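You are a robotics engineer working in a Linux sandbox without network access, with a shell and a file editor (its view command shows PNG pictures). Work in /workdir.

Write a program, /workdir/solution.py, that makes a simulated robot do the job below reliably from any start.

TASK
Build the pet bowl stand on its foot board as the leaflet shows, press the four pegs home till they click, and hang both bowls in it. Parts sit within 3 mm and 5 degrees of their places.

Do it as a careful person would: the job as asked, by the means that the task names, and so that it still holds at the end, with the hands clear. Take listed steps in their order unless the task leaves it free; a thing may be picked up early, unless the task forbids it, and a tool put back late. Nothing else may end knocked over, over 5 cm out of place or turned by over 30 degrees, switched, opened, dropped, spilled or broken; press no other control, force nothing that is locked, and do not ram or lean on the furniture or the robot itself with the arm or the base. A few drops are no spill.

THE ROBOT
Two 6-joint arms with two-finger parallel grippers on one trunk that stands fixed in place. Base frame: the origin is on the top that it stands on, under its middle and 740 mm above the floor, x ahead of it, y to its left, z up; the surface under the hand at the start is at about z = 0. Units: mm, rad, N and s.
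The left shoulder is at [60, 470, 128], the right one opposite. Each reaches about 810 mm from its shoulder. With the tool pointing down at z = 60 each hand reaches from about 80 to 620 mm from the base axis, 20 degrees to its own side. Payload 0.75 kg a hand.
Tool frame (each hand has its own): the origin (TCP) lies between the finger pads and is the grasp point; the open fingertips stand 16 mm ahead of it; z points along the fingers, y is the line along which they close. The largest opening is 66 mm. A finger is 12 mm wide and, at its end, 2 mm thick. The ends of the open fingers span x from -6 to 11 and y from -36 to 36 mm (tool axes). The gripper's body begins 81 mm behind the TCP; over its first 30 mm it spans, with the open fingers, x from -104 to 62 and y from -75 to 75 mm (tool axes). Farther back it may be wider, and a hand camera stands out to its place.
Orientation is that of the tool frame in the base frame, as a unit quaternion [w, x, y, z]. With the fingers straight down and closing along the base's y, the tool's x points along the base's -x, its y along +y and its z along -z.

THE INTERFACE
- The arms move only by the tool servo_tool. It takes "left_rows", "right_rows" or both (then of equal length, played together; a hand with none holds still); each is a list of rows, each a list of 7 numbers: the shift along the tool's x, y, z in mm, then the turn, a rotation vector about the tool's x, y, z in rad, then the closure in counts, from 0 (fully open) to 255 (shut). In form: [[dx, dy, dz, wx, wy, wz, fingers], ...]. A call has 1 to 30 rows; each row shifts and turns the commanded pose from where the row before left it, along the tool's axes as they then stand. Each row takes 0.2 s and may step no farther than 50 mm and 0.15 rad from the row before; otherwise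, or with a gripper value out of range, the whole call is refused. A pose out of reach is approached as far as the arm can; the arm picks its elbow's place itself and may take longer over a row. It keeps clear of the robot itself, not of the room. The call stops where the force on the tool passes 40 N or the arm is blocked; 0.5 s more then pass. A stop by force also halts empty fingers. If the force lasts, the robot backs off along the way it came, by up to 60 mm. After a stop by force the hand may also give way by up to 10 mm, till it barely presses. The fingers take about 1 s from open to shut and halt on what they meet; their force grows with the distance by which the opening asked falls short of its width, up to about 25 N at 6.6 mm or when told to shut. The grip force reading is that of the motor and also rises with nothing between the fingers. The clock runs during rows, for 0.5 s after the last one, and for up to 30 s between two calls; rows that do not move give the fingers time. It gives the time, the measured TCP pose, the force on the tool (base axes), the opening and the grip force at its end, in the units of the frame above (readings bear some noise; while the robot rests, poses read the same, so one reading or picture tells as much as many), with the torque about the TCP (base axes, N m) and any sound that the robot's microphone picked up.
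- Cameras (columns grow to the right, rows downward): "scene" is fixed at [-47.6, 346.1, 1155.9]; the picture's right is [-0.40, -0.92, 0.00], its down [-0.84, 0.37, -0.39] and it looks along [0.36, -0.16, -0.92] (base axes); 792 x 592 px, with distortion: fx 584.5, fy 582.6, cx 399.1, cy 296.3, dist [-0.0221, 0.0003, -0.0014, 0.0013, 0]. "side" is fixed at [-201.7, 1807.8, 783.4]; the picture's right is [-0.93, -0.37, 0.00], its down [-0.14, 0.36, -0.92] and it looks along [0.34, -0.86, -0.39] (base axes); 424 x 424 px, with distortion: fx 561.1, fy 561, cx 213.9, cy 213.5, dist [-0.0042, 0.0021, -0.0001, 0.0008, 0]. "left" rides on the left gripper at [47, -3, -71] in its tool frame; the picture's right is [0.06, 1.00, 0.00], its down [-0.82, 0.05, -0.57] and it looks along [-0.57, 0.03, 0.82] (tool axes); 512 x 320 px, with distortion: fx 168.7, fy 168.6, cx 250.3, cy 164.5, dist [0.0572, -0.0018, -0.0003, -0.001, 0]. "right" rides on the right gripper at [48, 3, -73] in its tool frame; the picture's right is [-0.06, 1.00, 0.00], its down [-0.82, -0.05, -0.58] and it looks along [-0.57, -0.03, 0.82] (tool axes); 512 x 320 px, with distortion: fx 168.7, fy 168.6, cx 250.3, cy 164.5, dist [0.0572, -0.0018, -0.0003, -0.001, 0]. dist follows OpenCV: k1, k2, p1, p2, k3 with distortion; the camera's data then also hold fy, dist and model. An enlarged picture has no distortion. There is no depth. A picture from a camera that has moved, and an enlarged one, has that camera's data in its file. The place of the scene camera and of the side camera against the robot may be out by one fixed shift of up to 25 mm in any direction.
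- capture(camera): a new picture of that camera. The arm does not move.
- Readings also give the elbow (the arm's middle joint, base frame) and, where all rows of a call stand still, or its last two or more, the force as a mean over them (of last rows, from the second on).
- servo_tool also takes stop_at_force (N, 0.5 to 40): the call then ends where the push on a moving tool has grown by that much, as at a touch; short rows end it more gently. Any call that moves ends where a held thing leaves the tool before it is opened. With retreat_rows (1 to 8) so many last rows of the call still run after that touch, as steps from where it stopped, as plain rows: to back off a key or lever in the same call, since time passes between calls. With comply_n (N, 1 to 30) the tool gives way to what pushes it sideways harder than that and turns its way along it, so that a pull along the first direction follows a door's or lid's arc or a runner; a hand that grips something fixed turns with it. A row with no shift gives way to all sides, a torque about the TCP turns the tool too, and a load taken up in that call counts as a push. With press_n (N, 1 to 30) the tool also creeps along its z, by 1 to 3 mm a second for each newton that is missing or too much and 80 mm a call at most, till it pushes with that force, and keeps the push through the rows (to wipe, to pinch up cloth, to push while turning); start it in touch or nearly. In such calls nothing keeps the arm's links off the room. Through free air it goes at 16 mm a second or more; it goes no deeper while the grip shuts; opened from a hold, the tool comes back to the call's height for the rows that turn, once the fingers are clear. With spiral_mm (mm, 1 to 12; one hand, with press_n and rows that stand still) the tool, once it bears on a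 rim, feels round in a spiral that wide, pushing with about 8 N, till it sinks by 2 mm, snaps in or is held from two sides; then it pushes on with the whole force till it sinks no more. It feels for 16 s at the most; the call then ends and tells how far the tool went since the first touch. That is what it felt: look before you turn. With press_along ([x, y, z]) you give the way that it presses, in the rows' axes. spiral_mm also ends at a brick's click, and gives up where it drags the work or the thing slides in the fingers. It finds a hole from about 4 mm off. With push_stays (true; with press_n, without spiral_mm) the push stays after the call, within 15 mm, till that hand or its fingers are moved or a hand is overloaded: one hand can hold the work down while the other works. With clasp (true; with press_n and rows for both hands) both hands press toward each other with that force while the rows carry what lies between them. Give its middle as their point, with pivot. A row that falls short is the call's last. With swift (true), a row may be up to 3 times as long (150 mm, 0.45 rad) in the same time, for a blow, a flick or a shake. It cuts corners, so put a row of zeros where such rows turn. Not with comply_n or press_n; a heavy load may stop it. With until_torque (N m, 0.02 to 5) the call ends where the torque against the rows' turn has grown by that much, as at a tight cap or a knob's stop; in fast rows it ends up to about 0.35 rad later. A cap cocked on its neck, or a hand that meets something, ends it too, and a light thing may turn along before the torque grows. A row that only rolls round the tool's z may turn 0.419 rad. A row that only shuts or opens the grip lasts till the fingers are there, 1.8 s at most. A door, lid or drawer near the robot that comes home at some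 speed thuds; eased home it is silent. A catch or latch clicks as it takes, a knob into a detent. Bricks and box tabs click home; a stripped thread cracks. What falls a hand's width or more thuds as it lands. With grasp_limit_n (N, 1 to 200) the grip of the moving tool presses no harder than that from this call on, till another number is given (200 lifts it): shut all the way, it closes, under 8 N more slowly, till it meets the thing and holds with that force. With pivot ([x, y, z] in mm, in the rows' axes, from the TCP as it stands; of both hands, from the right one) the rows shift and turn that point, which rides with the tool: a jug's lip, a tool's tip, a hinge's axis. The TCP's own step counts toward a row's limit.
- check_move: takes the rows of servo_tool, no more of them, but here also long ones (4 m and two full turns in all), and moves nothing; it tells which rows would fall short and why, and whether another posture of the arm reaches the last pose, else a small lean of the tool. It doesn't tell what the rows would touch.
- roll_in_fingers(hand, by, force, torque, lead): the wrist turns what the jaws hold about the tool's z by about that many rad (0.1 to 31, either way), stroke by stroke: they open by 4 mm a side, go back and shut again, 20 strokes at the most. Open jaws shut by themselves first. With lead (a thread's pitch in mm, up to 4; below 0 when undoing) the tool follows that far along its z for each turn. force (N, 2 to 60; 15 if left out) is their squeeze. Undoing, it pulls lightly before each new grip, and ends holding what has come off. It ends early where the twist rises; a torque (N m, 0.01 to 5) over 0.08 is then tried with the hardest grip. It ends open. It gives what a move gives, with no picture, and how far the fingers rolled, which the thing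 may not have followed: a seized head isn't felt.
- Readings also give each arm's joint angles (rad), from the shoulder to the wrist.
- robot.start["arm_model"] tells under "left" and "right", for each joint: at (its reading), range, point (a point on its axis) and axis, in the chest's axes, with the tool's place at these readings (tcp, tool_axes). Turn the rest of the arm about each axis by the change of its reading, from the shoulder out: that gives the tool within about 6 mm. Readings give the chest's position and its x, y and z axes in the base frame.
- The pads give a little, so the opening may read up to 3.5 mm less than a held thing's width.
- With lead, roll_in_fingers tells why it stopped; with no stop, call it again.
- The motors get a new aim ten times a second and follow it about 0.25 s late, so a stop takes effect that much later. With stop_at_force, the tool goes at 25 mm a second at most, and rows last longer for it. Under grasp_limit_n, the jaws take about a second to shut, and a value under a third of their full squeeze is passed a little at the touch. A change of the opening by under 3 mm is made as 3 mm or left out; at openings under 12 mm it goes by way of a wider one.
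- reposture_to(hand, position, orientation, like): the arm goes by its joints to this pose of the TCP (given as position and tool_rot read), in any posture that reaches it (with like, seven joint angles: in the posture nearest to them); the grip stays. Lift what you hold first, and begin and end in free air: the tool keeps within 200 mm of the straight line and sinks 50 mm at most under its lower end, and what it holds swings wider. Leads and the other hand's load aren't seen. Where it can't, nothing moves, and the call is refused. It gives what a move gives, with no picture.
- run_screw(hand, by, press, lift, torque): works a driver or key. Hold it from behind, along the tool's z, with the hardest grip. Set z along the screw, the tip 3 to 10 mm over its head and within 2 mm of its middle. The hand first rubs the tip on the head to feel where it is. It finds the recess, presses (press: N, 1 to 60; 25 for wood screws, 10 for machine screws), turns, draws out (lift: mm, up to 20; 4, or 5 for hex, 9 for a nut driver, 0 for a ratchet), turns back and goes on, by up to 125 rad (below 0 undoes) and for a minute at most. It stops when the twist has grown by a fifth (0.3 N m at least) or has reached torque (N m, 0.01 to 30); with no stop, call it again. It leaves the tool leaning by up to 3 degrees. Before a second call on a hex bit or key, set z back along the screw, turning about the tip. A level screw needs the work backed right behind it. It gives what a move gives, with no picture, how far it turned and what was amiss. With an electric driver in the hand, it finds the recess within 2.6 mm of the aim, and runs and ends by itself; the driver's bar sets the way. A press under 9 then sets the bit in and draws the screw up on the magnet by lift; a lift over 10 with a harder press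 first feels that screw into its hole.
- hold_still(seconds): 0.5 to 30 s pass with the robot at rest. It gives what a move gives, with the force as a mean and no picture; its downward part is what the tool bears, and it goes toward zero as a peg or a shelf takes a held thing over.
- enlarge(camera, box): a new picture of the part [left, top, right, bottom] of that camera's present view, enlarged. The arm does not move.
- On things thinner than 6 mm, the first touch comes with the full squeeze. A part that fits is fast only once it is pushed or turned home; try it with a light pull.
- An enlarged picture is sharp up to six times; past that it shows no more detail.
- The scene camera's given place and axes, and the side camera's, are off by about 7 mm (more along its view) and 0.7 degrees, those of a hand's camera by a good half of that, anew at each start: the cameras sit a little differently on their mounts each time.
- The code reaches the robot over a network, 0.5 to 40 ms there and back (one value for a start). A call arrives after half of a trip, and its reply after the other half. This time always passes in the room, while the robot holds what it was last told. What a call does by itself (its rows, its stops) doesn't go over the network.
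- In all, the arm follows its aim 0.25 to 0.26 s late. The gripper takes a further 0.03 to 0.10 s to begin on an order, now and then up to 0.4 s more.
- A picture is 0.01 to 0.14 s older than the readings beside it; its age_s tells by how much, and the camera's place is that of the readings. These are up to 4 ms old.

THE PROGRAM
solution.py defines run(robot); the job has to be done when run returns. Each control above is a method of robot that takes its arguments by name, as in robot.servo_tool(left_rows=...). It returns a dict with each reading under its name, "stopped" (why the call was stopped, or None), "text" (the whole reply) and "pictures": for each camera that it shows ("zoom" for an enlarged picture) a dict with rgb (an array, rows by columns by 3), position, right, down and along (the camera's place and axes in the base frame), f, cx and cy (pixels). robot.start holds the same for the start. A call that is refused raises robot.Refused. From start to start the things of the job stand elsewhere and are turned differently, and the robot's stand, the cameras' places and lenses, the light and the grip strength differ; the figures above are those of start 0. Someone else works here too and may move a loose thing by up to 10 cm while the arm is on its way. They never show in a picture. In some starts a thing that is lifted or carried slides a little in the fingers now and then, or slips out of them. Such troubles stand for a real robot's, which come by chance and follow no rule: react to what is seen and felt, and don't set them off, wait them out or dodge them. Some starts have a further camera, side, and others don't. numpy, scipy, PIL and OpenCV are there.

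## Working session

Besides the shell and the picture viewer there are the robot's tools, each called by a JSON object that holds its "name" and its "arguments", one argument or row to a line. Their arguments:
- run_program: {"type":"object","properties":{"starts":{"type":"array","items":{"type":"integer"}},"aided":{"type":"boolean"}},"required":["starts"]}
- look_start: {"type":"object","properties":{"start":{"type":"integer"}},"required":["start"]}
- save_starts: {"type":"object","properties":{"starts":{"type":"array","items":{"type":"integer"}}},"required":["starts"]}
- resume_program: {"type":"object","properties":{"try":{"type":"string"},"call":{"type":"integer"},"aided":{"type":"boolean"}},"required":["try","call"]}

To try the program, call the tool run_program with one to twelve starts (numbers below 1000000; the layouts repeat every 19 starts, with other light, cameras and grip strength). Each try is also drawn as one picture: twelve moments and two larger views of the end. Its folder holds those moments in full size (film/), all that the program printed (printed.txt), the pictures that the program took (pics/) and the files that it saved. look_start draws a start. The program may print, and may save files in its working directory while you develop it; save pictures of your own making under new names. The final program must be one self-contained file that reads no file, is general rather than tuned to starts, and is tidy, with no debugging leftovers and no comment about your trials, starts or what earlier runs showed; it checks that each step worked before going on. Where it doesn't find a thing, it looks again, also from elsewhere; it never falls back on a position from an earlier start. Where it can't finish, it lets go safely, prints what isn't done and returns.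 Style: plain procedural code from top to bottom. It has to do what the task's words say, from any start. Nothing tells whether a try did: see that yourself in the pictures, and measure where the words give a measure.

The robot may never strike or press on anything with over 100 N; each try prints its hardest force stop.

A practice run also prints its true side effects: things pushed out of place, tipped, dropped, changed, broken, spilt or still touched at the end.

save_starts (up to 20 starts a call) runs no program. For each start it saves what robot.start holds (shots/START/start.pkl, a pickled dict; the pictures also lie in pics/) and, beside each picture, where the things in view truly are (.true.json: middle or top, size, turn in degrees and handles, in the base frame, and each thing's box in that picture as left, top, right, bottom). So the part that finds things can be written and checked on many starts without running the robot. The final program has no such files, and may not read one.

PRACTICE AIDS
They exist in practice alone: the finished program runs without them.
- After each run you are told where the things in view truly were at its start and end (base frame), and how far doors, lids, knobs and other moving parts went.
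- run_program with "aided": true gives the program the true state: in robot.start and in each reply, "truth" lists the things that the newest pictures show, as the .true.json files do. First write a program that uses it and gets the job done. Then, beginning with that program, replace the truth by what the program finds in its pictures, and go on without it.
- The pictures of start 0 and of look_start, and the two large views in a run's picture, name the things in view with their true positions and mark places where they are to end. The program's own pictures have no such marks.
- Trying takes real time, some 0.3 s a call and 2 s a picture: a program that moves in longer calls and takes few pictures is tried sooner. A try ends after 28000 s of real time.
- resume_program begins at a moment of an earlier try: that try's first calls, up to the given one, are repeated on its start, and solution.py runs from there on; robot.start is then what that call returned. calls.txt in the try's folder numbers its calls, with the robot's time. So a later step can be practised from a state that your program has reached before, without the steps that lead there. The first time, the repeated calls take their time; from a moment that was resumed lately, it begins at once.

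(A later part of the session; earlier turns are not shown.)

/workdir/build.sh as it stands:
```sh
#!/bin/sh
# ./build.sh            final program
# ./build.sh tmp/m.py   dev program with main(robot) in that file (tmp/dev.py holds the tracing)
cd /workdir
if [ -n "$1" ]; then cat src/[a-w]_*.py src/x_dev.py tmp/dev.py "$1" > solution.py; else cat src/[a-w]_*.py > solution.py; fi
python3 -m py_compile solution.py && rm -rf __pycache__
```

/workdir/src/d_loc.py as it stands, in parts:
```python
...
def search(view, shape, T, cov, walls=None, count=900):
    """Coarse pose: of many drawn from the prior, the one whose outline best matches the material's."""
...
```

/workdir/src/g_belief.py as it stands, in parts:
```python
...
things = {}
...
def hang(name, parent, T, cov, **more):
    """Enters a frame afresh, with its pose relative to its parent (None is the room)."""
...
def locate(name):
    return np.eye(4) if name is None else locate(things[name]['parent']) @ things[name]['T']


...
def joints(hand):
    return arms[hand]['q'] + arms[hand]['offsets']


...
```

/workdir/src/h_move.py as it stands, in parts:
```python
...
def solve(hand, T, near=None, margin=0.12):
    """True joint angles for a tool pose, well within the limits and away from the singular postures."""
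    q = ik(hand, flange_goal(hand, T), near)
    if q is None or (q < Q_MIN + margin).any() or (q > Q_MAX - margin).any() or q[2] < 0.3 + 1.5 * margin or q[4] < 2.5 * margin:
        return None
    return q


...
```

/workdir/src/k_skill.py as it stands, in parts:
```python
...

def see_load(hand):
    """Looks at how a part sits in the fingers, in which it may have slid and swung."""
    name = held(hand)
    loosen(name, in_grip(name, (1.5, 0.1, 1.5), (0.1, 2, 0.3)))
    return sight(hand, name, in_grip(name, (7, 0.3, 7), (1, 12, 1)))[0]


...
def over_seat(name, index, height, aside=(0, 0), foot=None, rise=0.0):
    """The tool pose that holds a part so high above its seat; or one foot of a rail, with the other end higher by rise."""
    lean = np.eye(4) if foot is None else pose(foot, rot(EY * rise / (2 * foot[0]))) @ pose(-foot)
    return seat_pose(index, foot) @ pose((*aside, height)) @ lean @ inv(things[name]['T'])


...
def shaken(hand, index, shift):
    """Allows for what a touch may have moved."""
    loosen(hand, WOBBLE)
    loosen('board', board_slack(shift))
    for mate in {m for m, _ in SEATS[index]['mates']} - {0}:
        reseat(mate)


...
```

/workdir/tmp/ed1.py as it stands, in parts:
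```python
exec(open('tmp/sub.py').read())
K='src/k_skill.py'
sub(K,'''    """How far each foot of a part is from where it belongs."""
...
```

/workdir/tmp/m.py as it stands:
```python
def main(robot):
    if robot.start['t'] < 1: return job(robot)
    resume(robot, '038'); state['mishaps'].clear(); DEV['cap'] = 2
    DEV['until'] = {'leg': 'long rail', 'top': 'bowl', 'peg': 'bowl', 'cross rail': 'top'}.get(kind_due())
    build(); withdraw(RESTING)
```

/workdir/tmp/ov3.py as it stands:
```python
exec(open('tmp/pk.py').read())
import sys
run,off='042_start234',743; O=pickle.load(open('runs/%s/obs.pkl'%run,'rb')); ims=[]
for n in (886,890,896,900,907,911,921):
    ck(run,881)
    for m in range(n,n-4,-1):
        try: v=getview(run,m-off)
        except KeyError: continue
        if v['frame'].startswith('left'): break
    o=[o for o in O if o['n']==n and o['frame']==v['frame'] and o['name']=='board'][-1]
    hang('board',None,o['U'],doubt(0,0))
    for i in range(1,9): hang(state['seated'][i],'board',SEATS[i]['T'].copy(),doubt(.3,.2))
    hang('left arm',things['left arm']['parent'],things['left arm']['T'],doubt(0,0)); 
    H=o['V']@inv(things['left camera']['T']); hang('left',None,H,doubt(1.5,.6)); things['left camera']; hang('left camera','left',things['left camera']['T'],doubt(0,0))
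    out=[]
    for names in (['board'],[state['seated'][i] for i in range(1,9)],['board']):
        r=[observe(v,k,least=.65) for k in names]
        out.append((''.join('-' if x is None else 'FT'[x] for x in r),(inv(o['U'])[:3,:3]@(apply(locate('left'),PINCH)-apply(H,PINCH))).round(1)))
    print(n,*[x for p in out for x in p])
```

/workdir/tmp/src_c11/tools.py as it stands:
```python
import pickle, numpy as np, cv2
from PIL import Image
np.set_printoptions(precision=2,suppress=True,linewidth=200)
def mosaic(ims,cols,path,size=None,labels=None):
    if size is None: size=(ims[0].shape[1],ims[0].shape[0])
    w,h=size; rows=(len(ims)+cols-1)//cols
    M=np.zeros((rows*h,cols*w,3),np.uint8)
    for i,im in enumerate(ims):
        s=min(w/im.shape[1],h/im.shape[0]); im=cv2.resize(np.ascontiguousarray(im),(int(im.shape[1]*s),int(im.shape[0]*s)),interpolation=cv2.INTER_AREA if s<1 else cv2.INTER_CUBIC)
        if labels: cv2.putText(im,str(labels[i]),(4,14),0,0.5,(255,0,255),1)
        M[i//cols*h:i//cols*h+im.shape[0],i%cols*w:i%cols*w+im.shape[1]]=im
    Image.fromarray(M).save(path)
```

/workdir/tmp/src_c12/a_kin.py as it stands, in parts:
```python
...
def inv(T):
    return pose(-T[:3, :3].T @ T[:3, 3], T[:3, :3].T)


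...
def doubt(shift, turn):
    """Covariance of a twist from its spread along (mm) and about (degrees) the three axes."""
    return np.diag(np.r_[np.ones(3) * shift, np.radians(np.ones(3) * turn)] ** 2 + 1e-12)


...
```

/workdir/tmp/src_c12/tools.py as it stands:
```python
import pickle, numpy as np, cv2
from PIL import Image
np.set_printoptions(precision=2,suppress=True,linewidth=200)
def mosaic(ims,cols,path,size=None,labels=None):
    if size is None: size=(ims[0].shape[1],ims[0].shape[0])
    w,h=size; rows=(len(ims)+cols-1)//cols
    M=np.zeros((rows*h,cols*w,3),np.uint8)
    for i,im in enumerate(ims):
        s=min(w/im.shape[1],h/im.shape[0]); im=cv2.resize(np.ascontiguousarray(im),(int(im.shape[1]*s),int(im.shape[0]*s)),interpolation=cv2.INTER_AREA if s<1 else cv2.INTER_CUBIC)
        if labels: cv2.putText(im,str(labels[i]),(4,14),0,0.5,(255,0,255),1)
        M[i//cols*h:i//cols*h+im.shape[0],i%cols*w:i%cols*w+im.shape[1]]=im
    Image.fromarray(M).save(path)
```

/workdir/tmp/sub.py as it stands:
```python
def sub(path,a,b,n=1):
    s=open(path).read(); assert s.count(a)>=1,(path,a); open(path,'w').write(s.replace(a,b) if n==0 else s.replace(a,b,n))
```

```bash
cd /workdir && cat > tmp/e.py <<'EOF'
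from sub import sub
sub('tmp/ov3.py',"""    hang('left arm',things['left arm']['parent'],things['left arm']['T'],doubt(0,0)); 
    H=o['V']@inv(things['left camera']['T']); hang('left',None,H,doubt(1.5,.6)); things['left camera']; hang('left camera','left',things['left camera']['T'],doubt(0,0))
""","""    things['left base']['T']=o['V']@inv(locate('left camera'))@things['left base']['T']; H=locate('left')
    for k in ('left base','left arm','left','left camera'): hang(k,things[k]['parent'],things[k]['T'],doubt(1.5,.6)*(k=='left'))
""")
EOF
PYTHONPATH=tmp python3 tmp/e.py; python3 tmp/ov3.py; cat tmp/meas.py | head -5
```

```text
886 T [ 0.  -0.5 -0. ] T-TT--TT [-0.1  0.6 -0. ] T [-0.1  0.6  0. ]
890 T [-0.2 -0.6 -0. ] T-T---TT [ 0.2  0.4 -0.1] T [ 0.1  0.4 -0.1]
896 T [ 0.  0. -0.] T-TT--TT [ 0.2  0.4 -0.2] T [ 0.2  0.3 -0.1]
900 T [-0.1 -0.1  0. ] T-T---TT [ 0.6  0.7 -0.2] T [ 0.5  0.6 -0.1]
907 T [-0.2 -0.2 -0. ] T-T---TT [ 0.4  0.9 -0.2] T [ 0.4  0.8 -0.1]
911 T [-0.2 -0.1 -0. ] T-T---TT [ 1.   0.9 -0.1] T [ 0.9  0.8 -0.1]
921 T [-0.2 -0.1 -0. ] T-T---TT [ 0.1  0.8 -0.2] T [ 0.1  0.7 -0.1]
import sys,time; sys.path.insert(0,'src')
import glob; exec(''.join(open(f).read() for f in sorted(glob.glob('src/[a-w]_*.py'))))
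from tools import *
def draw(view,shape,T,k=1,im=None,walls=None):
    if im is None: im=cv2.resize(view['rgb'].astype(np.uint8),None,fx=k,fy=k,interpolation=cv2.INTER_CUBIC)
```

```bash
cd /workdir && cat > tmp/st.py <<'EOF'
import re,glob,collections,numpy as np,sys
sp=collections.defaultdict(list)
for f in sorted(glob.glob('runs/03[678]_*/dbg.txt')):
    k=None
    for l in open(f):
        if 'STEP' in l:
            m=re.search(r'STEP place (\w+) (\d+)',l); k=m and {5:'long',6:'long',7:'end',8:'end',9:'cross'}.get(int(m.group(2))); hand=m and m.group(1); cnt=0
        m=k and re.search(r'obs (left|right) +%s rail ?\d? True ([\d.]+) \[(.*?)\] prior \[(.*?)\]'%k,l)
        if m and m.group(1)!=hand:
            if cnt==0: sp[k].append([float(x) for x in m.group(3).split()][:3]+[float(x) for x in m.group(4).split()][:3])
            cnt+=1
np.set_printoptions(precision=1,suppress=True,linewidth=200)
for k,v in sp.items():
    v=np.array(v); print(k,'mean',v.mean(0),'sd',v.std(0)); print('  z',np.sort(v[:,2]))
EOF
python3 tmp/st.py
```

```text
long mean [ 0.1 -0.  -0.   0.5  0.4  0.6] sd [0.5 0.4 0.7 0.4 0.1 0.1]
  z [-1.7 -1.6 -1.  -0.9 -0.8 -0.6 -0.5 -0.5 -0.5 -0.5 -0.5 -0.5 -0.4 -0.4 -0.3 -0.3 -0.3 -0.3 -0.2 -0.1 -0.1 -0.  -0.   0.1  0.1  0.1  0.1  0.1  0.1  0.1  0.2  0.2  0.4  0.4  0.5  0.5  0.6  0.8  0.9
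  1.1  1.3  1.3  1.4]
end mean [-0.1 -0.   0.   1.   0.6  0.7] sd [0.8 0.4 0.8 0.7 0.1 0.1]
  z [-2.3 -1.8 -1.5 -1.1 -0.9 -0.8 -0.7 -0.5 -0.5 -0.5 -0.4 -0.2 -0.1 -0.1  0.   0.1  0.1  0.1  0.1  0.1  0.2  0.2  0.2  0.3  0.3  0.4  0.4  0.4  0.6  0.6  0.6  0.6  0.7  0.7  0.8  0.8  0.9  1.1  1.5]
cross mean [ 0.  -0.1 -0.3  1.1  0.7  0.6] sd [0.8 0.4 0.6 0.7 0.1 0.1]
  z [-1.5 -1.3 -1.  -1.  -0.8 -0.7 -0.7 -0.6 -0.6 -0.6 -0.5 -0.4 -0.2 -0.1  0.   0.2  0.3  0.5  0.5  0.7  0.9]
```

```bash
cd /workdir && cat > tmp/st.py <<'EOF'
import re,glob,collections,numpy as np,sys
for f in sorted(glob.glob('runs/03[678]_*/dbg.txt')):
    k=None; row=[]
    for l in open(f):
        if 'STEP' in l: k=re.search(r'STEP place \w+ 9 ',l)
        if not k: continue
        m=re.search(r'\[\[(\S+) (\S+) (\S+)\] \[(\S+) (\S+) (\S+)\]\]',l)
        if ' lined ' in l: e=int(float(l.split()[3])>0); pend=1
        if ' dip ' in l and m: d=m.groups()[3*e:3*e+3]; F=l.split('F [')[1].strip(']\n').split(', ')[2]
        if ' out ' in l and pend: pend=0; row.append('%s(%s %s %s F%s)%s'%('-+'[e],*d,F,''.join(re.search(r'out \[(\d) (\d)\] (\d)',l).groups())))
    if len(row)>2 and f[14:17]!='234': print(f[14:17],*row[:7])
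EOF
python3 tmp/st.py
```

```text
211 +(-3.0 -0.1 18.3 F5.1)111 +(-1.8 -0.3 15.5 F-2.2)100 -(1.0 1.9 10.2 F2.2)000
214 +(-1.6 0.6 13.8 F-1.9)100 -(0.4 0.9 16.2 F2.6)101 -(1.1 2.1 17.3 F5.0)101 -(1.8 -0.5 12.6 F3.9)101 -(2.1 1.5 15.3 F2.8)101 -(1.1 -1.0 16.6 F6.7)101 -(2.4 -0.2 15.2 F2.6)101
216 +(-1.6 0.7 14.9 F1.1)111 +(-3.0 0.7 16.0 F-0.2)111 +(-2.8 -0.1 16.0 F-0.5)111 +(-2.3 1.9 14.6 F2.6)100 -(1.5 0.4 13.2 F-0.4)000
222 +(-1.5 0.6 15.9 F5.6)011 +(-0.7 1.6 16.1 F3.5)011 +(-1.7 -0.8 18.9 F2.7)010 +(-1.2 0.9 16.6 F1.3)000
225 +(-1.1 -0.1 16.3 F6.5)100 -(1.2 -0.1 18.9 F5.3)100 -(0.1 0.6 17.0 F1.2)101 -(1.0 0.5 18.1 F1.7)101 -(1.1 2.3 16.0 F-0.7)000
227 +(-2.3 0.2 15.1 F-0.3)111 -(2.1 0.8 15.5 F-0.2)010 +(-0.7 -0.3 15.8 F1.8)000
228 +(-1.8 1.2 14.7 F6.4)111 +(-3.0 0.1 15.9 F0.6)100 -(1.4 0.4 15.5 F2.4)101 -(2.0 0.2 14.3 F1.0)000
236 +(-2.8 -0.9 16.0 F3.1)111 +(-0.2 -0.2 15.5 F1.9)100 -(2.2 -0.6 15.4 F3.7)000
239 +(-3.7 0.2 16.6 F2.4)110 +(-3.0 0.6 15.9 F1.2)111 +(-1.8 -0.2 15.4 F3.0)100 -(1.2 0.7 15.1 F-0.8)000
```

```bash
cd /workdir && cat > tmp/e.py <<'EOF'
from sub import sub
p='src/k_skill.py'
sub(p,'''    see_load(hand)
    low = solve(hand, over_seat(name, index, depth / 2), joints(hand), 0.0)
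''','''    shaken(hand, index, 0)
    see_load(hand)
    low = solve(hand, over_seat(name, index, depth / 2), joints(hand), 0.0)
''')
sub(p,'''    """Allows for what a touch may have moved."""''','''    """Allows for what a touch may have moved: the hand, the board by about this shift, and the parts that make a seat."""''')
EOF
PYTHONPATH=tmp python3 tmp/e.py; ./build.sh tmp/m.py; rm -rf tmp/src_c13; cp -r src tmp/src_c13
```

```text
(no output)
```

{"name": "run_program", "arguments": {
  "starts": [249,252,254,262,263,264,265,251,253,256,257,261]
}}

```text
start 249: the program ran to its end; ended at 1441 s after 1418 calls; force stops 0; side effects: none; picture: runs/043_start249/film.png
truly, at the start (base frame, mm): foot board middle [287.0, 66.0, 12.0], turned -92.0 degrees; stand leg middle [242.0, -405.0, 15.0], turned -176.0 degrees; stand leg middle [303.0, -394.0, 15.0], turned -165.0 degrees; stand leg middle [374.0, -398.0, 15.0], turned -167.0 degrees; stand leg middle [479.0, -368.0, 15.0], turned -148.0 degrees; long rail middle [424.0, 18.0, 14.0], turned -84.0 degrees; end rail middle [285.0, 549.0, 14.0], turned -119.0 degrees; long rail middle [505.0, 55.0, 14.0], turned -90.0 degrees; end rail middle [123.0, 313.0, 14.0], turned -55.0 degrees; narrow cross rail middle [584.0, -296.0, 10.0], turned -52.0 degrees; two-hole stand top middle [379.0, 384.0, 7.0], turned 2.0 degrees; steel pet bowl middle [268.0, -216.0, 20.0], turned -98.0 degrees; steel pet bowl middle [437.0, -222.0, 20.0], turned -91.0 degrees; dark peg middle [421.0, 230.0, 7.0], turned 74.0 degrees; dark peg middle [490.0, 230.0, 7.0], turned 96.0 degrees; dark peg middle [540.0, 222.0, 7.0], turned -167.0 degrees
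truly, at the end (base frame, mm): foot board middle [288.0, 65.0, 12.0], turned -92.0 degrees; stand leg middle [349.0, -82.0, 61.0], turned 88.0 degrees; stand leg middle [226.0, 212.0, 61.0], turned -92.0 degrees; stand leg middle [217.0, -77.0, 61.0], turned -2.0 degrees; stand leg middle [358.0, 209.0, 61.0], turned 178.0 degrees; long rail middle [221.0, 67.0, 100.0], turned -92.0 degrees; end rail middle [292.0, 210.0, 100.0], turned 178.0 degrees; long rail middle [354.0, 63.0, 100.0], turned 88.0 degrees; end rail middle [283.0, -79.0, 100.0], turned -2.0 degrees; narrow cross rail middle [288.0, 65.0, 104.0], turned -2.0 degrees; two-hole stand top middle [287.0, 65.0, 121.0], turned 88.0 degrees; steel pet bowl middle [285.0, -5.0, 111.0], turned -133.0 degrees; steel pet bowl middle [289.0, 135.0, 111.0], turned -106.0 degrees; dark peg middle [226.0, 212.0, 119.0], turned 176.0 degrees; dark peg middle [349.0, -82.0, 119.0], turned 137.0 degrees; dark peg middle [358.0, 209.0, 119.0], turned -172.0 degrees
The stand is built and both bowls hang in it.
seated 16 cpu 148 wall 2344

start 252: the program ran to its end; ended at 1322 s after 1255 calls; force stops 1, the hardest at 40 N; side effects: none; picture: runs/043_start252/film.png
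truly, at the start (base frame, mm): foot board middle [331.0, 104.0, 12.0], turned -88.0 degrees; stand leg middle [166.0, -271.0, 15.0], turned -156.0 degrees; stand leg middle [285.0, -354.0, 15.0], turned -145.0 degrees; stand leg middle [376.0, -321.0, 15.0], turned -172.0 degrees; stand leg middle [431.0, -333.0, 15.0], turned -177.0 degrees; long rail middle [455.0, 105.0, 14.0], turned -90.0 degrees; end rail middle [177.0, 212.0, 14.0], turned -86.0 degrees; long rail middle [500.0, 105.0, 14.0], turned -88.0 degrees; end rail middle [460.0, 596.0, 14.0], turned 6.0 degrees; narrow cross rail middle [638.0, -229.0, 10.0], turned 75.0 degrees; two-hole stand top middle [441.0, 423.0, 7.0], turned 0.0 degrees; steel pet bowl middle [283.0, -164.0, 20.0], turned -92.0 degrees; steel pet bowl middle [448.0, -174.0, 20.0], turned -93.0 degrees; dark peg middle [544.0, 183.0, 25.0], turned -87.0 degrees; dark peg middle [506.0, -67.0, 7.0], turned 94.0 degrees; dark peg middle [486.0, 283.0, 7.0], turned 41.0 degrees
truly, at the end (base frame, mm): foot board middle [331.0, 104.0, 12.0], turned -88.0 degrees; stand leg middle [260.0, 247.0, 60.0], turned -88.0 degrees; stand leg middle [403.0, -38.0, 60.0], turned 92.0 degrees; stand leg middle [392.0, 252.0, 60.0], turned -178.0 degrees; stand leg middle [271.0, -43.0, 60.0], turned 2.0 degrees; long rail middle [265.0, 102.0, 100.0], turned -88.0 degrees; end rail middle [337.0, -41.0, 100.0], turned -178.0 degrees; long rail middle [397.0, 106.0, 100.0], turned 92.0 degrees; end rail middle [326.0, 249.0, 100.0], turned 2.0 degrees; narrow cross rail middle [331.0, 104.0, 104.0], turned -178.0 degrees; two-hole stand top middle [332.0, 104.0, 121.0], turned 92.0 degrees; steel pet bowl middle [335.0, 34.0, 111.0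], turned -74.0 degrees; steel pet bowl middle [329.0, 174.0, 111.0], turned -62.0 degrees; dark peg middle [392.0, 252.0, 119.0], turned -15.0 degrees; dark peg middle [403.0, -38.0, 119.0], turned -150.0 degrees; dark peg middle [260.0, 247.0, 119.0], turned -141.0 degrees
The stand is built and both bowls hang in it.
seated 16 cpu 143 wall 2265

start 254: the program ran to its end; ended at 1174 s after 1119 calls; force stops 0; side effects: none; picture: runs/043_start254/film.png
truly, at the start (base frame, mm): foot board middle [158.0, 231.0, 12.0], turned 31.0 degrees; stand leg middle [134.0, -141.0, 15.0], turned 178.0 degrees; stand leg middle [217.0, -193.0, 15.0], turned -154.0 degrees; stand leg middle [303.0, -207.0, 15.0], turned 173.0 degrees; stand leg middle [389.0, -120.0, 15.0], turned 177.0 degrees; long rail middle [457.0, 207.0, 14.0], turned -98.0 degrees; end rail middle [268.0, 645.0, 14.0], turned 156.0 degrees; long rail middle [387.0, 153.0, 14.0], turned -88.0 degrees; end rail middle [422.0, 628.0, 14.0], turned -1.0 degrees; narrow cross rail middle [340.0, -330.0, 10.0], turned -27.0 degrees; two-hole stand top middle [360.0, 508.0, 7.0], turned -2.0 degrees; steel pet bowl middle [258.0, -30.0, 20.0], turned -99.0 degrees; steel pet bowl middle [499.0, -65.0, 20.0], turned -96.0 degrees; dark peg middle [392.0, 363.0, 7.0], turned 76.0 degrees; dark peg middle [535.0, 61.0, 7.0], turned -76.0 degrees; dark peg middle [561.0, 406.0, 7.0], turned 41.0 degrees
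truly, at the end (base frame, mm): foot board middle [158.0, 231.0, 12.0], turned 31.0 degrees; stand leg middle [0.0, 213.0, 60.0], turned -59.0 degrees; stand leg middle [316.0, 249.0, 60.0], turned 121.0 degrees; stand leg middle [68.0, 99.0, 60.0], turned 31.0 degrees; stand leg middle [248.0, 362.0, 60.0], turned -149.0 degrees; long rail middle [124.0, 287.0, 100.0], turned -149.0 degrees; end rail middle [282.0, 305.0, 100.0], turned 121.0 degrees; long rail middle [192.0, 174.0, 100.0], turned 31.0 degrees; end rail middle [34.0, 156.0, 100.0], turned -59.0 degrees; narrow cross rail middle [158.0, 230.0, 104.0], turned 121.0 degrees; two-hole stand top middle [159.0, 230.0, 121.0], turned 31.0 degrees; steel pet bowl middle [219.0, 267.0, 111.0], turned -39.0 degrees; steel pet bowl middle [98.0, 194.0, 111.0], turned -65.0 degrees; dark peg middle [248.0, 362.0, 119.0], turned -170.0 degrees; dark peg middle [0.0, 213.0, 119.0], turned 125.0 degrees; dark peg middle [316.0, 249.0, 119.0], turned -162.0 degrees
The stand is built and both bowls hang in it.
seated 16 cpu 128 wall 1890

start 262: the program ran to its end; ended at 1209 s after 1108 calls; force stops 0; side effects: none; picture: runs/043_start262/film.png
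truly, at the start (base frame, mm): foot board middle [196.0, 74.0, 12.0], turned -94.0 degrees; stand leg middle [143.0, -231.0, 15.0], turned -151.0 degrees; stand leg middle [247.0, -396.0, 15.0], turned -176.0 degrees; stand leg middle [365.0, -406.0, 15.0], turned 174.0 degrees; stand leg middle [441.0, -367.0, 15.0], turned -162.0 degrees; long rail middle [469.0, 108.0, 14.0], turned -94.0 degrees; end rail middle [218.0, 522.0, 14.0], turned 115.0 degrees; long rail middle [412.0, -128.0, 14.0], turned 0.0 degrees; end rail middle [540.0, 530.0, 14.0], turned 138.0 degrees; narrow cross rail middle [605.0, -338.0, 10.0], turned 166.0 degrees; two-hole stand top middle [395.0, 350.0, 7.0], turned 0.0 degrees; steel pet bowl middle [296.0, -225.0, 20.0], turned -91.0 degrees; steel pet bowl middle [455.0, -215.0, 20.0], turned -90.0 degrees; dark peg middle [351.0, 18.0, 7.0], turned 67.0 degrees; dark peg middle [374.0, 124.0, 7.0], turned 78.0 degrees; dark peg middle [675.0, -225.0, 7.0], turned -13.0 degrees
truly, at the end (base frame, mm): foot board middle [196.0, 74.0, 12.0], turned -95.0 degrees; stand leg middle [250.0, -76.0, 60.0], turned 85.0 degrees; stand leg middle [273.0, 213.0, 60.0], turned 176.0 degrees; stand leg middle [119.0, -66.0, 60.0], turned -4.0 degrees; stand leg middle [141.0, 223.0, 60.0], turned -94.0 degrees; long rail middle [130.0, 79.0, 100.0], turned -95.0 degrees; end rail middle [184.0, -71.0, 100.0], turned -4.0 degrees; long rail middle [262.0, 69.0, 100.0], turned 85.0 degrees; end rail middle [207.0, 219.0, 100.0], turned 176.0 degrees; narrow cross rail middle [196.0, 74.0, 104.0], turned -4.0 degrees; two-hole stand top middle [196.0, 74.0, 121.0], turned -95.0 degrees; steel pet bowl middle [202.0, 144.0, 111.0], turned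 -127.0 degrees; steel pet bowl middle [191.0, 5.0, 111.0], turned -141.0 degrees; dark peg middle [273.0, 213.0, 119.0], turned -152.0 degrees; dark peg middle [141.0, 223.0, 119.0], turned -173.0 degrees; dark peg middle [250.0, -76.0, 119.0], turned 178.0 degrees
The stand is built and both bowls hang in it.
seated 16 cpu 121 wall 1955

start 263: the program ran to its end; ended at 1364 s after 1279 calls; force stops 0; side effects: none; picture: runs/043_start263/film.png
truly, at the start (base frame, mm): foot board middle [321.0, 114.0, 12.0], turned -95.0 degrees; stand leg middle [145.0, -233.0, 15.0], turned -152.0 degrees; stand leg middle [278.0, -343.0, 15.0], turned 175.0 degrees; stand leg middle [370.0, -356.0, 15.0], turned 178.0 degrees; stand leg middle [438.0, -326.0, 15.0], turned 179.0 degrees; long rail middle [452.0, 91.0, 14.0], turned -88.0 degrees; end rail middle [181.0, 357.0, 14.0], turned -95.0 degrees; long rail middle [493.0, 131.0, 14.0], turned -88.0 degrees; end rail middle [493.0, 568.0, 14.0], turned 74.0 degrees; narrow cross rail middle [613.0, -334.0, 10.0], turned 51.0 degrees; two-hole stand top middle [386.0, 408.0, 7.0], turned 179.0 degrees; steel pet bowl middle [275.0, -164.0, 20.0], turned -86.0 degrees; steel pet bowl middle [480.0, -177.0, 20.0], turned -86.0 degrees; dark peg middle [539.0, 273.0, 7.0], turned -79.0 degrees; dark peg middle [505.0, -69.0, 7.0], turned -129.0 degrees; dark peg middle [558.0, 83.0, 25.0], turned -90.0 degrees
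truly, at the end (base frame, mm): foot board middle [321.0, 114.0, 12.0], turned -95.0 degrees; stand leg middle [374.0, -36.0, 61.0], turned 85.0 degrees; stand leg middle [243.0, -25.0, 61.0], turned -5.0 degrees; stand leg middle [267.0, 264.0, 60.0], turned -95.0 degrees; stand leg middle [399.0, 253.0, 60.0], turned 175.0 degrees; long rail middle [387.0, 108.0, 100.0], turned 85.0 degrees; end rail middle [333.0, 258.0, 100.0], turned -5.0 degrees; long rail middle [255.0, 120.0, 100.0], turned -95.0 degrees; end rail middle [308.0, -31.0, 100.0], turned -5.0 degrees; narrow cross rail middle [321.0, 114.0, 104.0], turned 175.0 degrees; two-hole stand top middle [321.0, 114.0, 121.0], turned 85.0 degrees; steel pet bowl middle [275.0, -164.0, 20.0], turned -86.0 degrees; steel pet bowl middle [480.0, -177.0, 20.0], turned -86.0 degrees; dark peg middle [243.0, -25.0, 120.0], turned 126.0 degrees; dark peg middle [374.0, -36.0, 120.0], turned -172.0 degrees; dark peg middle [558.0, 83.0, 25.0], turned -90.0 degrees
peg 3 pick not there
end rail 1 place does not go in
no plan peg
no plan peg
no plan peg
Not built in: peg, bowl, bowl
seated 13 cpu 159 wall 2187

start 264: the program ran to its end; ended at 1223 s after 1163 calls; force stops 0; side effects: none; picture: runs/043_start264/film.png
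truly, at the start (base frame, mm): foot board middle [285.0, 89.0, 12.0], turned -89.0 degrees; stand leg middle [143.0, -241.0, 15.0], turned 158.0 degrees; stand leg middle [293.0, -341.0, 15.0], turned 176.0 degrees; stand leg middle [383.0, -326.0, 15.0], turned -170.0 degrees; stand leg middle [453.0, -319.0, 15.0], turned -173.0 degrees; long rail middle [435.0, 111.0, 14.0], turned 93.0 degrees; end rail middle [280.0, 512.0, 14.0], turned 1.0 degrees; long rail middle [502.0, 106.0, 14.0], turned -95.0 degrees; end rail middle [362.0, 571.0, 14.0], turned -163.0 degrees; narrow cross rail middle [462.0, -132.0, 10.0], turned 87.0 degrees; two-hole stand top middle [334.0, 388.0, 7.0], turned -3.0 degrees; steel pet bowl middle [299.0, -168.0, 20.0], turned -86.0 degrees; steel pet bowl middle [566.0, -280.0, 20.0], turned -2.0 degrees; dark peg middle [570.0, 359.0, 7.0], turned -91.0 degrees; dark peg middle [541.0, -15.0, 7.0], turned 118.0 degrees; dark peg middle [415.0, -128.0, 7.0], turned -38.0 degrees
truly, at the end (base frame, mm): foot board middle [285.0, 89.0, 12.0], turned -89.0 degrees; stand leg middle [355.0, -54.0, 61.0], turned 91.0 degrees; stand leg middle [223.0, -58.0, 61.0], turned 1.0 degrees; stand leg middle [216.0, 232.0, 61.0], turned -89.0 degrees; stand leg middle [348.0, 235.0, 61.0], turned -178.0 degrees; long rail middle [351.0, 91.0, 100.0], turned 91.0 degrees; end rail middle [289.0, -56.0, 100.0], turned -178.0 degrees; long rail middle [219.0, 87.0, 100.0], turned -89.0 degrees; end rail middle [282.0, 234.0, 100.0], turned -179.0 degrees; narrow cross rail middle [285.0, 89.0, 104.0], turned -178.0 degrees; two-hole stand top middle [285.0, 89.0, 121.0], turned -89.0 degrees; steel pet bowl middle [284.0, 159.0, 111.0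], turned -130.0 degrees; steel pet bowl middle [286.0, 20.0, 111.0], turned -19.0 degrees; dark peg middle [348.0, 235.0, 119.0], turned -38.0 degrees; dark peg middle [355.0, -54.0, 119.0], turned -151.0 degrees; dark peg middle [216.0, 232.0, 119.0], turned -164.0 degrees
The stand is built and both bowls hang in it.
seated 16 cpu 135 wall 1976

start 265: the program ran to its end; ended at 1230 s after 1145 calls; force stops 0; side effects: none; picture: runs/043_start265/film.png
truly, at the start (base frame, mm): foot board middle [202.0, 110.0, 12.0], turned -70.0 degrees; stand leg middle [203.0, -318.0, 15.0], turned -163.0 degrees; stand leg middle [275.0, -332.0, 15.0], turned -152.0 degrees; stand leg middle [338.0, -216.0, 15.0], turned -171.0 degrees; stand leg middle [436.0, -325.0, 15.0], turned 178.0 degrees; long rail middle [461.0, 90.0, 14.0], turned -91.0 degrees; end rail middle [184.0, 391.0, 14.0], turned -97.0 degrees; long rail middle [503.0, 102.0, 14.0], turned -89.0 degrees; end rail middle [342.0, 581.0, 14.0], turned -163.0 degrees; narrow cross rail middle [621.0, -273.0, 10.0], turned 89.0 degrees; two-hole stand top middle [395.0, 400.0, 7.0], turned 0.0 degrees; steel pet bowl middle [166.0, -170.0, 20.0], turned 90.0 degrees; steel pet bowl middle [475.0, -152.0, 20.0], turned -84.0 degrees; dark peg middle [385.0, -52.0, 7.0], turned -68.0 degrees; dark peg middle [372.0, 44.0, 7.0], turned 154.0 degrees; dark peg middle [560.0, 240.0, 7.0], turned 38.0 degrees
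truly, at the end (base frame, mm): foot board middle [202.0, 110.0, 12.0], turned -70.0 degrees; stand leg middle [189.0, -49.0, 60.0], turned 20.0 degrees; stand leg middle [215.0, 269.0, 60.0], turned -160.0 degrees; stand leg middle [91.0, 224.0, 60.0], turned -70.0 degrees; stand leg middle [314.0, -4.0, 60.0], turned 109.0 degrees; long rail middle [140.0, 87.0, 100.0], turned -70.0 degrees; end rail middle [252.0, -26.0, 100.0], turned -160.0 degrees; long rail middle [265.0, 132.0, 100.0], turned 110.0 degrees; end rail middle [153.0, 246.0, 100.0], turned 20.0 degrees; narrow cross rail middle [202.0, 110.0, 104.0], turned -160.0 degrees; two-hole stand top middle [203.0, 110.0, 121.0], turned -70.0 degrees; steel pet bowl middle [228.0, 44.0, 111.0], turned 142.0 degrees; steel pet bowl middle [179.0, 174.0, 111.0], turned -127.0 degrees; dark peg middle [91.0, 224.0, 119.0], turned -125.0 degrees; dark peg middle [314.0, -4.0, 119.0], turned -163.0 degrees; dark peg middle [215.0, 269.0, 119.0], turned -164.0 degrees
The stand is built and both bowls hang in it.
seated 16 cpu 124 wall 1966

start 251: the program ran to its end; ended at 1220 s after 1152 calls; force stops 0; side effects: none; picture: runs/043_start251/film.png
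truly, at the start (base frame, mm): foot board middle [283.0, -15.0, 12.0], turned 91.0 degrees; stand leg middle [210.0, -451.0, 15.0], turned 179.0 degrees; stand leg middle [302.0, -460.0, 15.0], turned -168.0 degrees; stand leg middle [362.0, -436.0, 15.0], turned -159.0 degrees; stand leg middle [447.0, -461.0, 15.0], turned -136.0 degrees; long rail middle [434.0, -14.0, 14.0], turned -80.0 degrees; end rail middle [265.0, 493.0, 14.0], turned -93.0 degrees; long rail middle [501.0, 19.0, 14.0], turned -87.0 degrees; end rail middle [490.0, 487.0, 14.0], turned 158.0 degrees; narrow cross rail middle [625.0, -447.0, 10.0], turned 0.0 degrees; two-hole stand top middle [397.0, 295.0, 7.0], turned -2.0 degrees; steel pet bowl middle [274.0, -275.0, 20.0], turned -92.0 degrees; steel pet bowl middle [455.0, -271.0, 20.0], turned -95.0 degrees; dark peg middle [555.0, 165.0, 7.0], turned 16.0 degrees; dark peg middle [440.0, -178.0, 7.0], turned 133.0 degrees; dark peg middle [579.0, -319.0, 7.0], turned -42.0 degrees
truly, at the end (base frame, mm): foot board middle [283.0, -15.0, 12.0], turned 91.0 degrees; stand leg middle [352.0, -158.0, 60.0], turned 91.0 degrees; stand leg middle [214.0, 129.0, 60.0], turned -89.0 degrees; stand leg middle [220.0, -161.0, 60.0], turned 2.0 degrees; stand leg middle [346.0, 132.0, 60.0], turned -179.0 degrees; long rail middle [217.0, -16.0, 100.0], turned -89.0 degrees; end rail middle [287.0, -160.0, 100.0], turned -179.0 degrees; long rail middle [349.0, -13.0, 100.0], turned 91.0 degrees; end rail middle [280.0, 130.0, 100.0], turned -179.0 degrees; narrow cross rail middle [283.0, -15.0, 104.0], turned 1.0 degrees; two-hole stand top middle [283.0, -14.0, 121.0], turned 91.0 degrees; steel pet bowl middle [285.0, -84.0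, 111.0], turned -135.0 degrees; steel pet bowl middle [282.0, 57.0, 111.0], turned -142.0 degrees; dark peg middle [346.0, 132.0, 119.0], turned 156.0 degrees; dark peg middle [214.0, 129.0, 119.0], turned -74.0 degrees; dark peg middle [352.0, -158.0, 119.0], turned -152.0 degrees
The stand is built and both bowls hang in it.
seated 16 cpu 128 wall 2005

start 253: the program ran to its end; ended at 1235 s after 1164 calls; force stops 0; side effects: none; picture: runs/043_start253/film.png
truly, at the start (base frame, mm): foot board middle [262.0, 124.0, 12.0], turned 93.0 degrees; stand leg middle [137.0, -301.0, 15.0], turned 179.0 degrees; stand leg middle [235.0, -297.0, 15.0], turned 157.0 degrees; stand leg middle [341.0, -330.0, 15.0], turned -155.0 degrees; stand leg middle [432.0, -332.0, 15.0], turned -148.0 degrees; long rail middle [431.0, 137.0, 14.0], turned -78.0 degrees; end rail middle [476.0, 543.0, 14.0], turned 6.0 degrees; long rail middle [511.0, 74.0, 14.0], turned -89.0 degrees; end rail middle [308.0, 602.0, 14.0], turned 10.0 degrees; narrow cross rail middle [632.0, -251.0, 10.0], turned 71.0 degrees; two-hole stand top middle [395.0, 400.0, 7.0], turned 0.0 degrees; steel pet bowl middle [214.0, -157.0, 20.0], turned -89.0 degrees; steel pet bowl middle [401.0, -177.0, 20.0], turned -89.0 degrees; dark peg middle [556.0, -108.0, 7.0], turned 39.0 degrees; dark peg middle [537.0, 286.0, 7.0], turned 51.0 degrees; dark peg middle [418.0, -57.0, 7.0], turned 70.0 degrees
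truly, at the end (base frame, mm): foot board middle [262.0, 124.0, 12.0], turned 93.0 degrees; stand leg middle [320.0, 272.0, 61.0], turned -177.0 degrees; stand leg middle [204.0, -24.0, 61.0], turned 3.0 degrees; stand leg middle [336.0, -17.0, 61.0], turned 93.0 degrees; stand leg middle [188.0, 265.0, 61.0], turned -87.0 degrees; long rail middle [196.0, 120.0, 100.0], turned -87.0 degrees; end rail middle [254.0, 269.0, 100.0], turned 3.0 degrees; long rail middle [328.0, 128.0, 100.0], turned 93.0 degrees; end rail middle [271.0, -21.0, 100.0], turned -177.0 degrees; narrow cross rail middle [262.0, 124.0, 104.0], turned -177.0 degrees; two-hole stand top middle [262.0, 124.0, 121.0], turned 93.0 degrees; steel pet bowl middle [266.0, 54.0, 111.0], turned -55.0 degrees; steel pet bowl middle [260.0, 196.0, 111.0], turned -105.0 degrees; dark peg middle [336.0, -17.0, 119.0], turned -68.0 degrees; dark peg middle [188.0, 265.0, 119.0], turned -165.0 degrees; dark peg middle [320.0, 272.0, 120.0], turned 134.0 degrees
The stand is built and both bowls hang in it.
seated 16 cpu 124 wall 1975

start 256: the program ran to its end; ended at 1145 s after 1066 calls; force stops 0; side effects: none; picture: runs/043_start256/film.png
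truly, at the start (base frame, mm): foot board middle [169.0, 216.0, 12.0], turned 15.0 degrees; stand leg middle [177.0, -307.0, 15.0], turned -151.0 degrees; stand leg middle [263.0, -301.0, 15.0], turned -170.0 degrees; stand leg middle [312.0, -254.0, 15.0], turned -170.0 degrees; stand leg middle [369.0, -286.0, 15.0], turned -178.0 degrees; long rail middle [407.0, 188.0, 14.0], turned -89.0 degrees; end rail middle [402.0, 565.0, 14.0], turned -175.0 degrees; long rail middle [448.0, 189.0, 14.0], turned -89.0 degrees; end rail middle [382.0, 646.0, 14.0], turned 146.0 degrees; narrow cross rail middle [515.0, -256.0, 10.0], turned 162.0 degrees; two-hole stand top middle [350.0, 448.0, 7.0], turned -1.0 degrees; steel pet bowl middle [171.0, -85.0, 20.0], turned -111.0 degrees; steel pet bowl middle [410.0, -116.0, 20.0], turned -89.0 degrees; dark peg middle [500.0, 253.0, 25.0], turned -93.0 degrees; dark peg middle [498.0, 209.0, 25.0], turned -93.0 degrees; dark peg middle [380.0, -7.0, 7.0], turned 144.0 degrees
truly, at the end (base frame, mm): foot board middle [169.0, 216.0, 12.0], turned 15.0 degrees; stand leg middle [293.0, 317.0, 61.0], turned -165.0 degrees; stand leg middle [326.0, 189.0, 61.0], turned 105.0 degrees; stand leg middle [46.0, 115.0, 61.0], turned 15.0 degrees; long rail middle [186.0, 152.0, 100.0], turned 15.0 degrees; end rail middle [309.0, 252.0, 100.0], turned 105.0 degrees; long rail middle [152.0, 280.0, 100.0], turned -165.0 degrees; end rail middle [29.0, 179.0, 100.0], turned 105.0 degrees; narrow cross rail middle [169.0, 216.0, 104.0], turned -75.0 degrees; two-hole stand top middle [170.0, 215.0, 121.0], turned -165.0 degrees; steel pet bowl middle [100.0, 198.0, 111.0], turned -39.0 degrees; steel pet bowl middle [238.0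, 232.0, 111.0], turned -73.0 degrees; dark peg middle [326.0, 189.0, 119.0], turned 58.0 degrees; dark peg middle [46.0, 115.0, 119.0], turned -17.0 degrees; dark peg middle [12.0, 243.0, 119.0], turned 124.0 degrees; dark peg middle [293.0, 317.0, 119.0], turned -140.0 degrees
The stand is built and both bowls hang in it.
seated 16 cpu 106 wall 1953

start 257: the program ran to its end; ended at 1398 s after 1299 calls; force stops 0; side effects: none; picture: runs/043_start257/film.png
truly, at the start (base frame, mm): foot board middle [318.0, 69.0, 12.0], turned -91.0 degrees; stand leg middle [256.0, -312.0, 15.0], turned -176.0 degrees; stand leg middle [318.0, -331.0, 15.0], turned -173.0 degrees; stand leg middle [370.0, -382.0, 15.0], turned -172.0 degrees; stand leg middle [380.0, -232.0, 15.0], turned -178.0 degrees; long rail middle [438.0, 102.0, 14.0], turned -87.0 degrees; end rail middle [350.0, 506.0, 14.0], turned -43.0 degrees; long rail middle [490.0, 47.0, 14.0], turned -89.0 degrees; end rail middle [521.0, 522.0, 14.0], turned -107.0 degrees; narrow cross rail middle [489.0, -206.0, 10.0], turned 60.0 degrees; two-hole stand top middle [346.0, 350.0, 7.0], turned -3.0 degrees; steel pet bowl middle [96.0, -171.0, 20.0], turned 163.0 degrees; steel pet bowl middle [624.0, -336.0, 20.0], turned 17.0 degrees; dark peg middle [538.0, 179.0, 7.0], turned -66.0 degrees; dark peg middle [559.0, 291.0, 7.0], turned -99.0 degrees; dark peg middle [525.0, 232.0, 7.0], turned 135.0 degrees
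truly, at the end (base frame, mm): foot board middle [318.0, 69.0, 12.0], turned -91.0 degrees; stand leg middle [381.0, -77.0, 60.0], turned 89.0 degrees; stand leg middle [387.0, 213.0, 60.0], turned 179.0 degrees; stand leg middle [255.0, 215.0, 60.0], turned -91.0 degrees; stand leg middle [249.0, -75.0, 60.0], turned -1.0 degrees; long rail middle [252.0, 70.0, 100.0], turned -91.0 degrees; end rail middle [315.0, -76.0, 100.0], turned 179.0 degrees; long rail middle [384.0, 68.0, 100.0], turned 89.0 degrees; end rail middle [321.0, 214.0, 100.0], turned 179.0 degrees; narrow cross rail middle [318.0, 69.0, 104.0], turned 179.0 degrees; two-hole stand top middle [319.0, 69.0, 121.0], turned -91.0 degrees; steel pet bowl middle [317.0, -2.0, 111.0], turned 147.0 degrees; steel pet bowl middle [319.0, 139.0, 111.0], turned 105.0 degrees; dark peg middle [387.0, 213.0, 119.0], turned -119.0 degrees; dark peg middle [255.0, 215.0, 119.0], turned -154.0 degrees; dark peg middle [249.0, -75.0, 119.0], turned 128.0 degrees
bowl 1 pick not there
The stand is built and both bowls hang in it.
seated 16 cpu 134 wall 2215

start 261: the program ran to its end; ended at 1218 s after 1142 calls; force stops 0; side effects: none; picture: runs/043_start261/film.png
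truly, at the start (base frame, mm): foot board middle [316.0, 190.0, 12.0], turned -92.0 degrees; stand leg middle [156.0, -125.0, 15.0], turned 160.0 degrees; stand leg middle [288.0, -213.0, 15.0], turned -170.0 degrees; stand leg middle [351.0, -252.0, 15.0], turned -175.0 degrees; stand leg middle [426.0, -206.0, 15.0], turned -154.0 degrees; long rail middle [463.0, 173.0, 14.0], turned -86.0 degrees; end rail middle [140.0, 257.0, 14.0], turned -44.0 degrees; long rail middle [505.0, 205.0, 14.0], turned -90.0 degrees; end rail middle [444.0, 713.0, 14.0], turned -24.0 degrees; narrow cross rail middle [500.0, -331.0, 10.0], turned 1.0 degrees; two-hole stand top middle [404.0, 529.0, 7.0], turned 0.0 degrees; steel pet bowl middle [301.0, -71.0, 20.0], turned -83.0 degrees; steel pet bowl middle [457.0, -69.0, 20.0], turned -90.0 degrees; dark peg middle [451.0, 397.0, 7.0], turned -101.0 degrees; dark peg middle [517.0, 388.0, 7.0], turned -78.0 degrees; dark peg middle [508.0, -229.0, 7.0], turned -104.0 degrees
truly, at the end (base frame, mm): foot board middle [315.0, 192.0, 12.0], turned -92.0 degrees; stand leg middle [253.0, 339.0, 60.0], turned -92.0 degrees; stand leg middle [244.0, 49.0, 60.0], turned -2.0 degrees; stand leg middle [385.0, 335.0, 60.0], turned 178.0 degrees; stand leg middle [376.0, 45.0, 60.0], turned 88.0 degrees; long rail middle [381.0, 190.0, 100.0], turned 88.0 degrees; end rail middle [310.0, 47.0, 100.0], turned 178.0 degrees; long rail middle [248.0, 194.0, 100.0], turned -92.0 degrees; end rail middle [319.0, 337.0, 100.0], turned -2.0 degrees; narrow cross rail middle [315.0, 192.0, 104.0], turned 178.0 degrees; two-hole stand top middle [314.0, 191.0, 121.0], turned 88.0 degrees; steel pet bowl middle [312.0, 121.0, 111.0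], turned -147.0 degrees; steel pet bowl middle [317.0, 261.0, 111.0], turned -135.0 degrees; dark peg middle [253.0, 339.0, 119.0], turned -156.0 degrees; dark peg middle [385.0, 335.0, 119.0], turned -148.0 degrees; dark peg middle [376.0, 45.0, 119.0], turned -82.0 degrees
The stand is built and both bowls hang in it.
seated 16 cpu 125 wall 1967
```

```bash
cd /workdir && ls runs | tail -13 | tr '\n' ' '; echo; grep -E "STEP|enter|NO PLAN|not there|look_for|part |LOST" runs/043_start263/dbg.txt | grep -E "peg|NO PLAN|look_for|LOST|not there" | sed -e "s/  */ /g" | cut -c1-140
```

```text
042_start234 043_start249 043_start251 043_start252 043_start253 043_start254 043_start256 043_start257 043_start261 043_start262 043_start263 043_start264 043_start265 
 16 14 enter . peg . . -> peg 1 
 16 14 enter . peg . . -> peg 2 
 16 14 enter . peg . . -> peg 3 
 16 14 enter . peg . . -> peg 4 
 16 14 look_for . -> None cpu 6.3
 71 100 STEP pick left peg 2 29 [('left', 7), ('left', 4)] 2.7 cpu 4
 73 108 STEP pick left peg 2 29 [('left', 10), ('left', 4)] 2.8 cpu 4
 91 139 STEP pick right peg 3 36 [('right', 9), ('right', 4)] 2.6 cpu 3
 96 153 close_in right peg 3 . 36 -> not there 
 97 155 pick . -> not there 
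107 167 enter . peg . . -> peg 2 
107 167 enter . peg . . -> peg 3 
107 167 look_for . -> None cpu 2.2
107 167 STEP pick right peg 2 36 [('right', 9), ('right', 4)] 2.7 cpu 3
128 207 STEP pick right peg 4 46 [('right', 7), ('right', 4)] 4.2 cpu 4
1021 1105 STEP pick right peg 2 46 [('right', 4)] 1.2 cpu 2
1098 1182 STEP pick left peg 3 46 [('left', 4)] 1.3 cpu 2
1102 1195 STEP pick left peg 3 46 [('left', 4)] 1.3 cpu 1
1177 1261 STEP pick left peg 4 46 [('left', 8), ('left', 4)] 2.3 cpu 2
1196 1292 STEP pick left peg 4 46 [('left', 4)] 1.4 cpu 1
1258 1350 NO PLAN peg
1266 1358 look_for . -> None cpu 0.9
1266 1358 NO PLAN peg
1272 1358 look_for . -> None cpu 0.8
1272 1358 NO PLAN peg
1278 1358 look_for . -> None cpu 0.8
1279 1364 part peg 1 [574.7 69. 24.9] [0. 0. 1.] None 
1279 1364 part peg 2 [389.3 -46.8 119. ] [0. 0. 1.] board 
1279 1364 part peg 3 [258. -33.2 119.1] [0. 0. 1.] board 
1279 1364 part peg 4 [419. 241.7 119.1] [0. 0. 1.] board 
```

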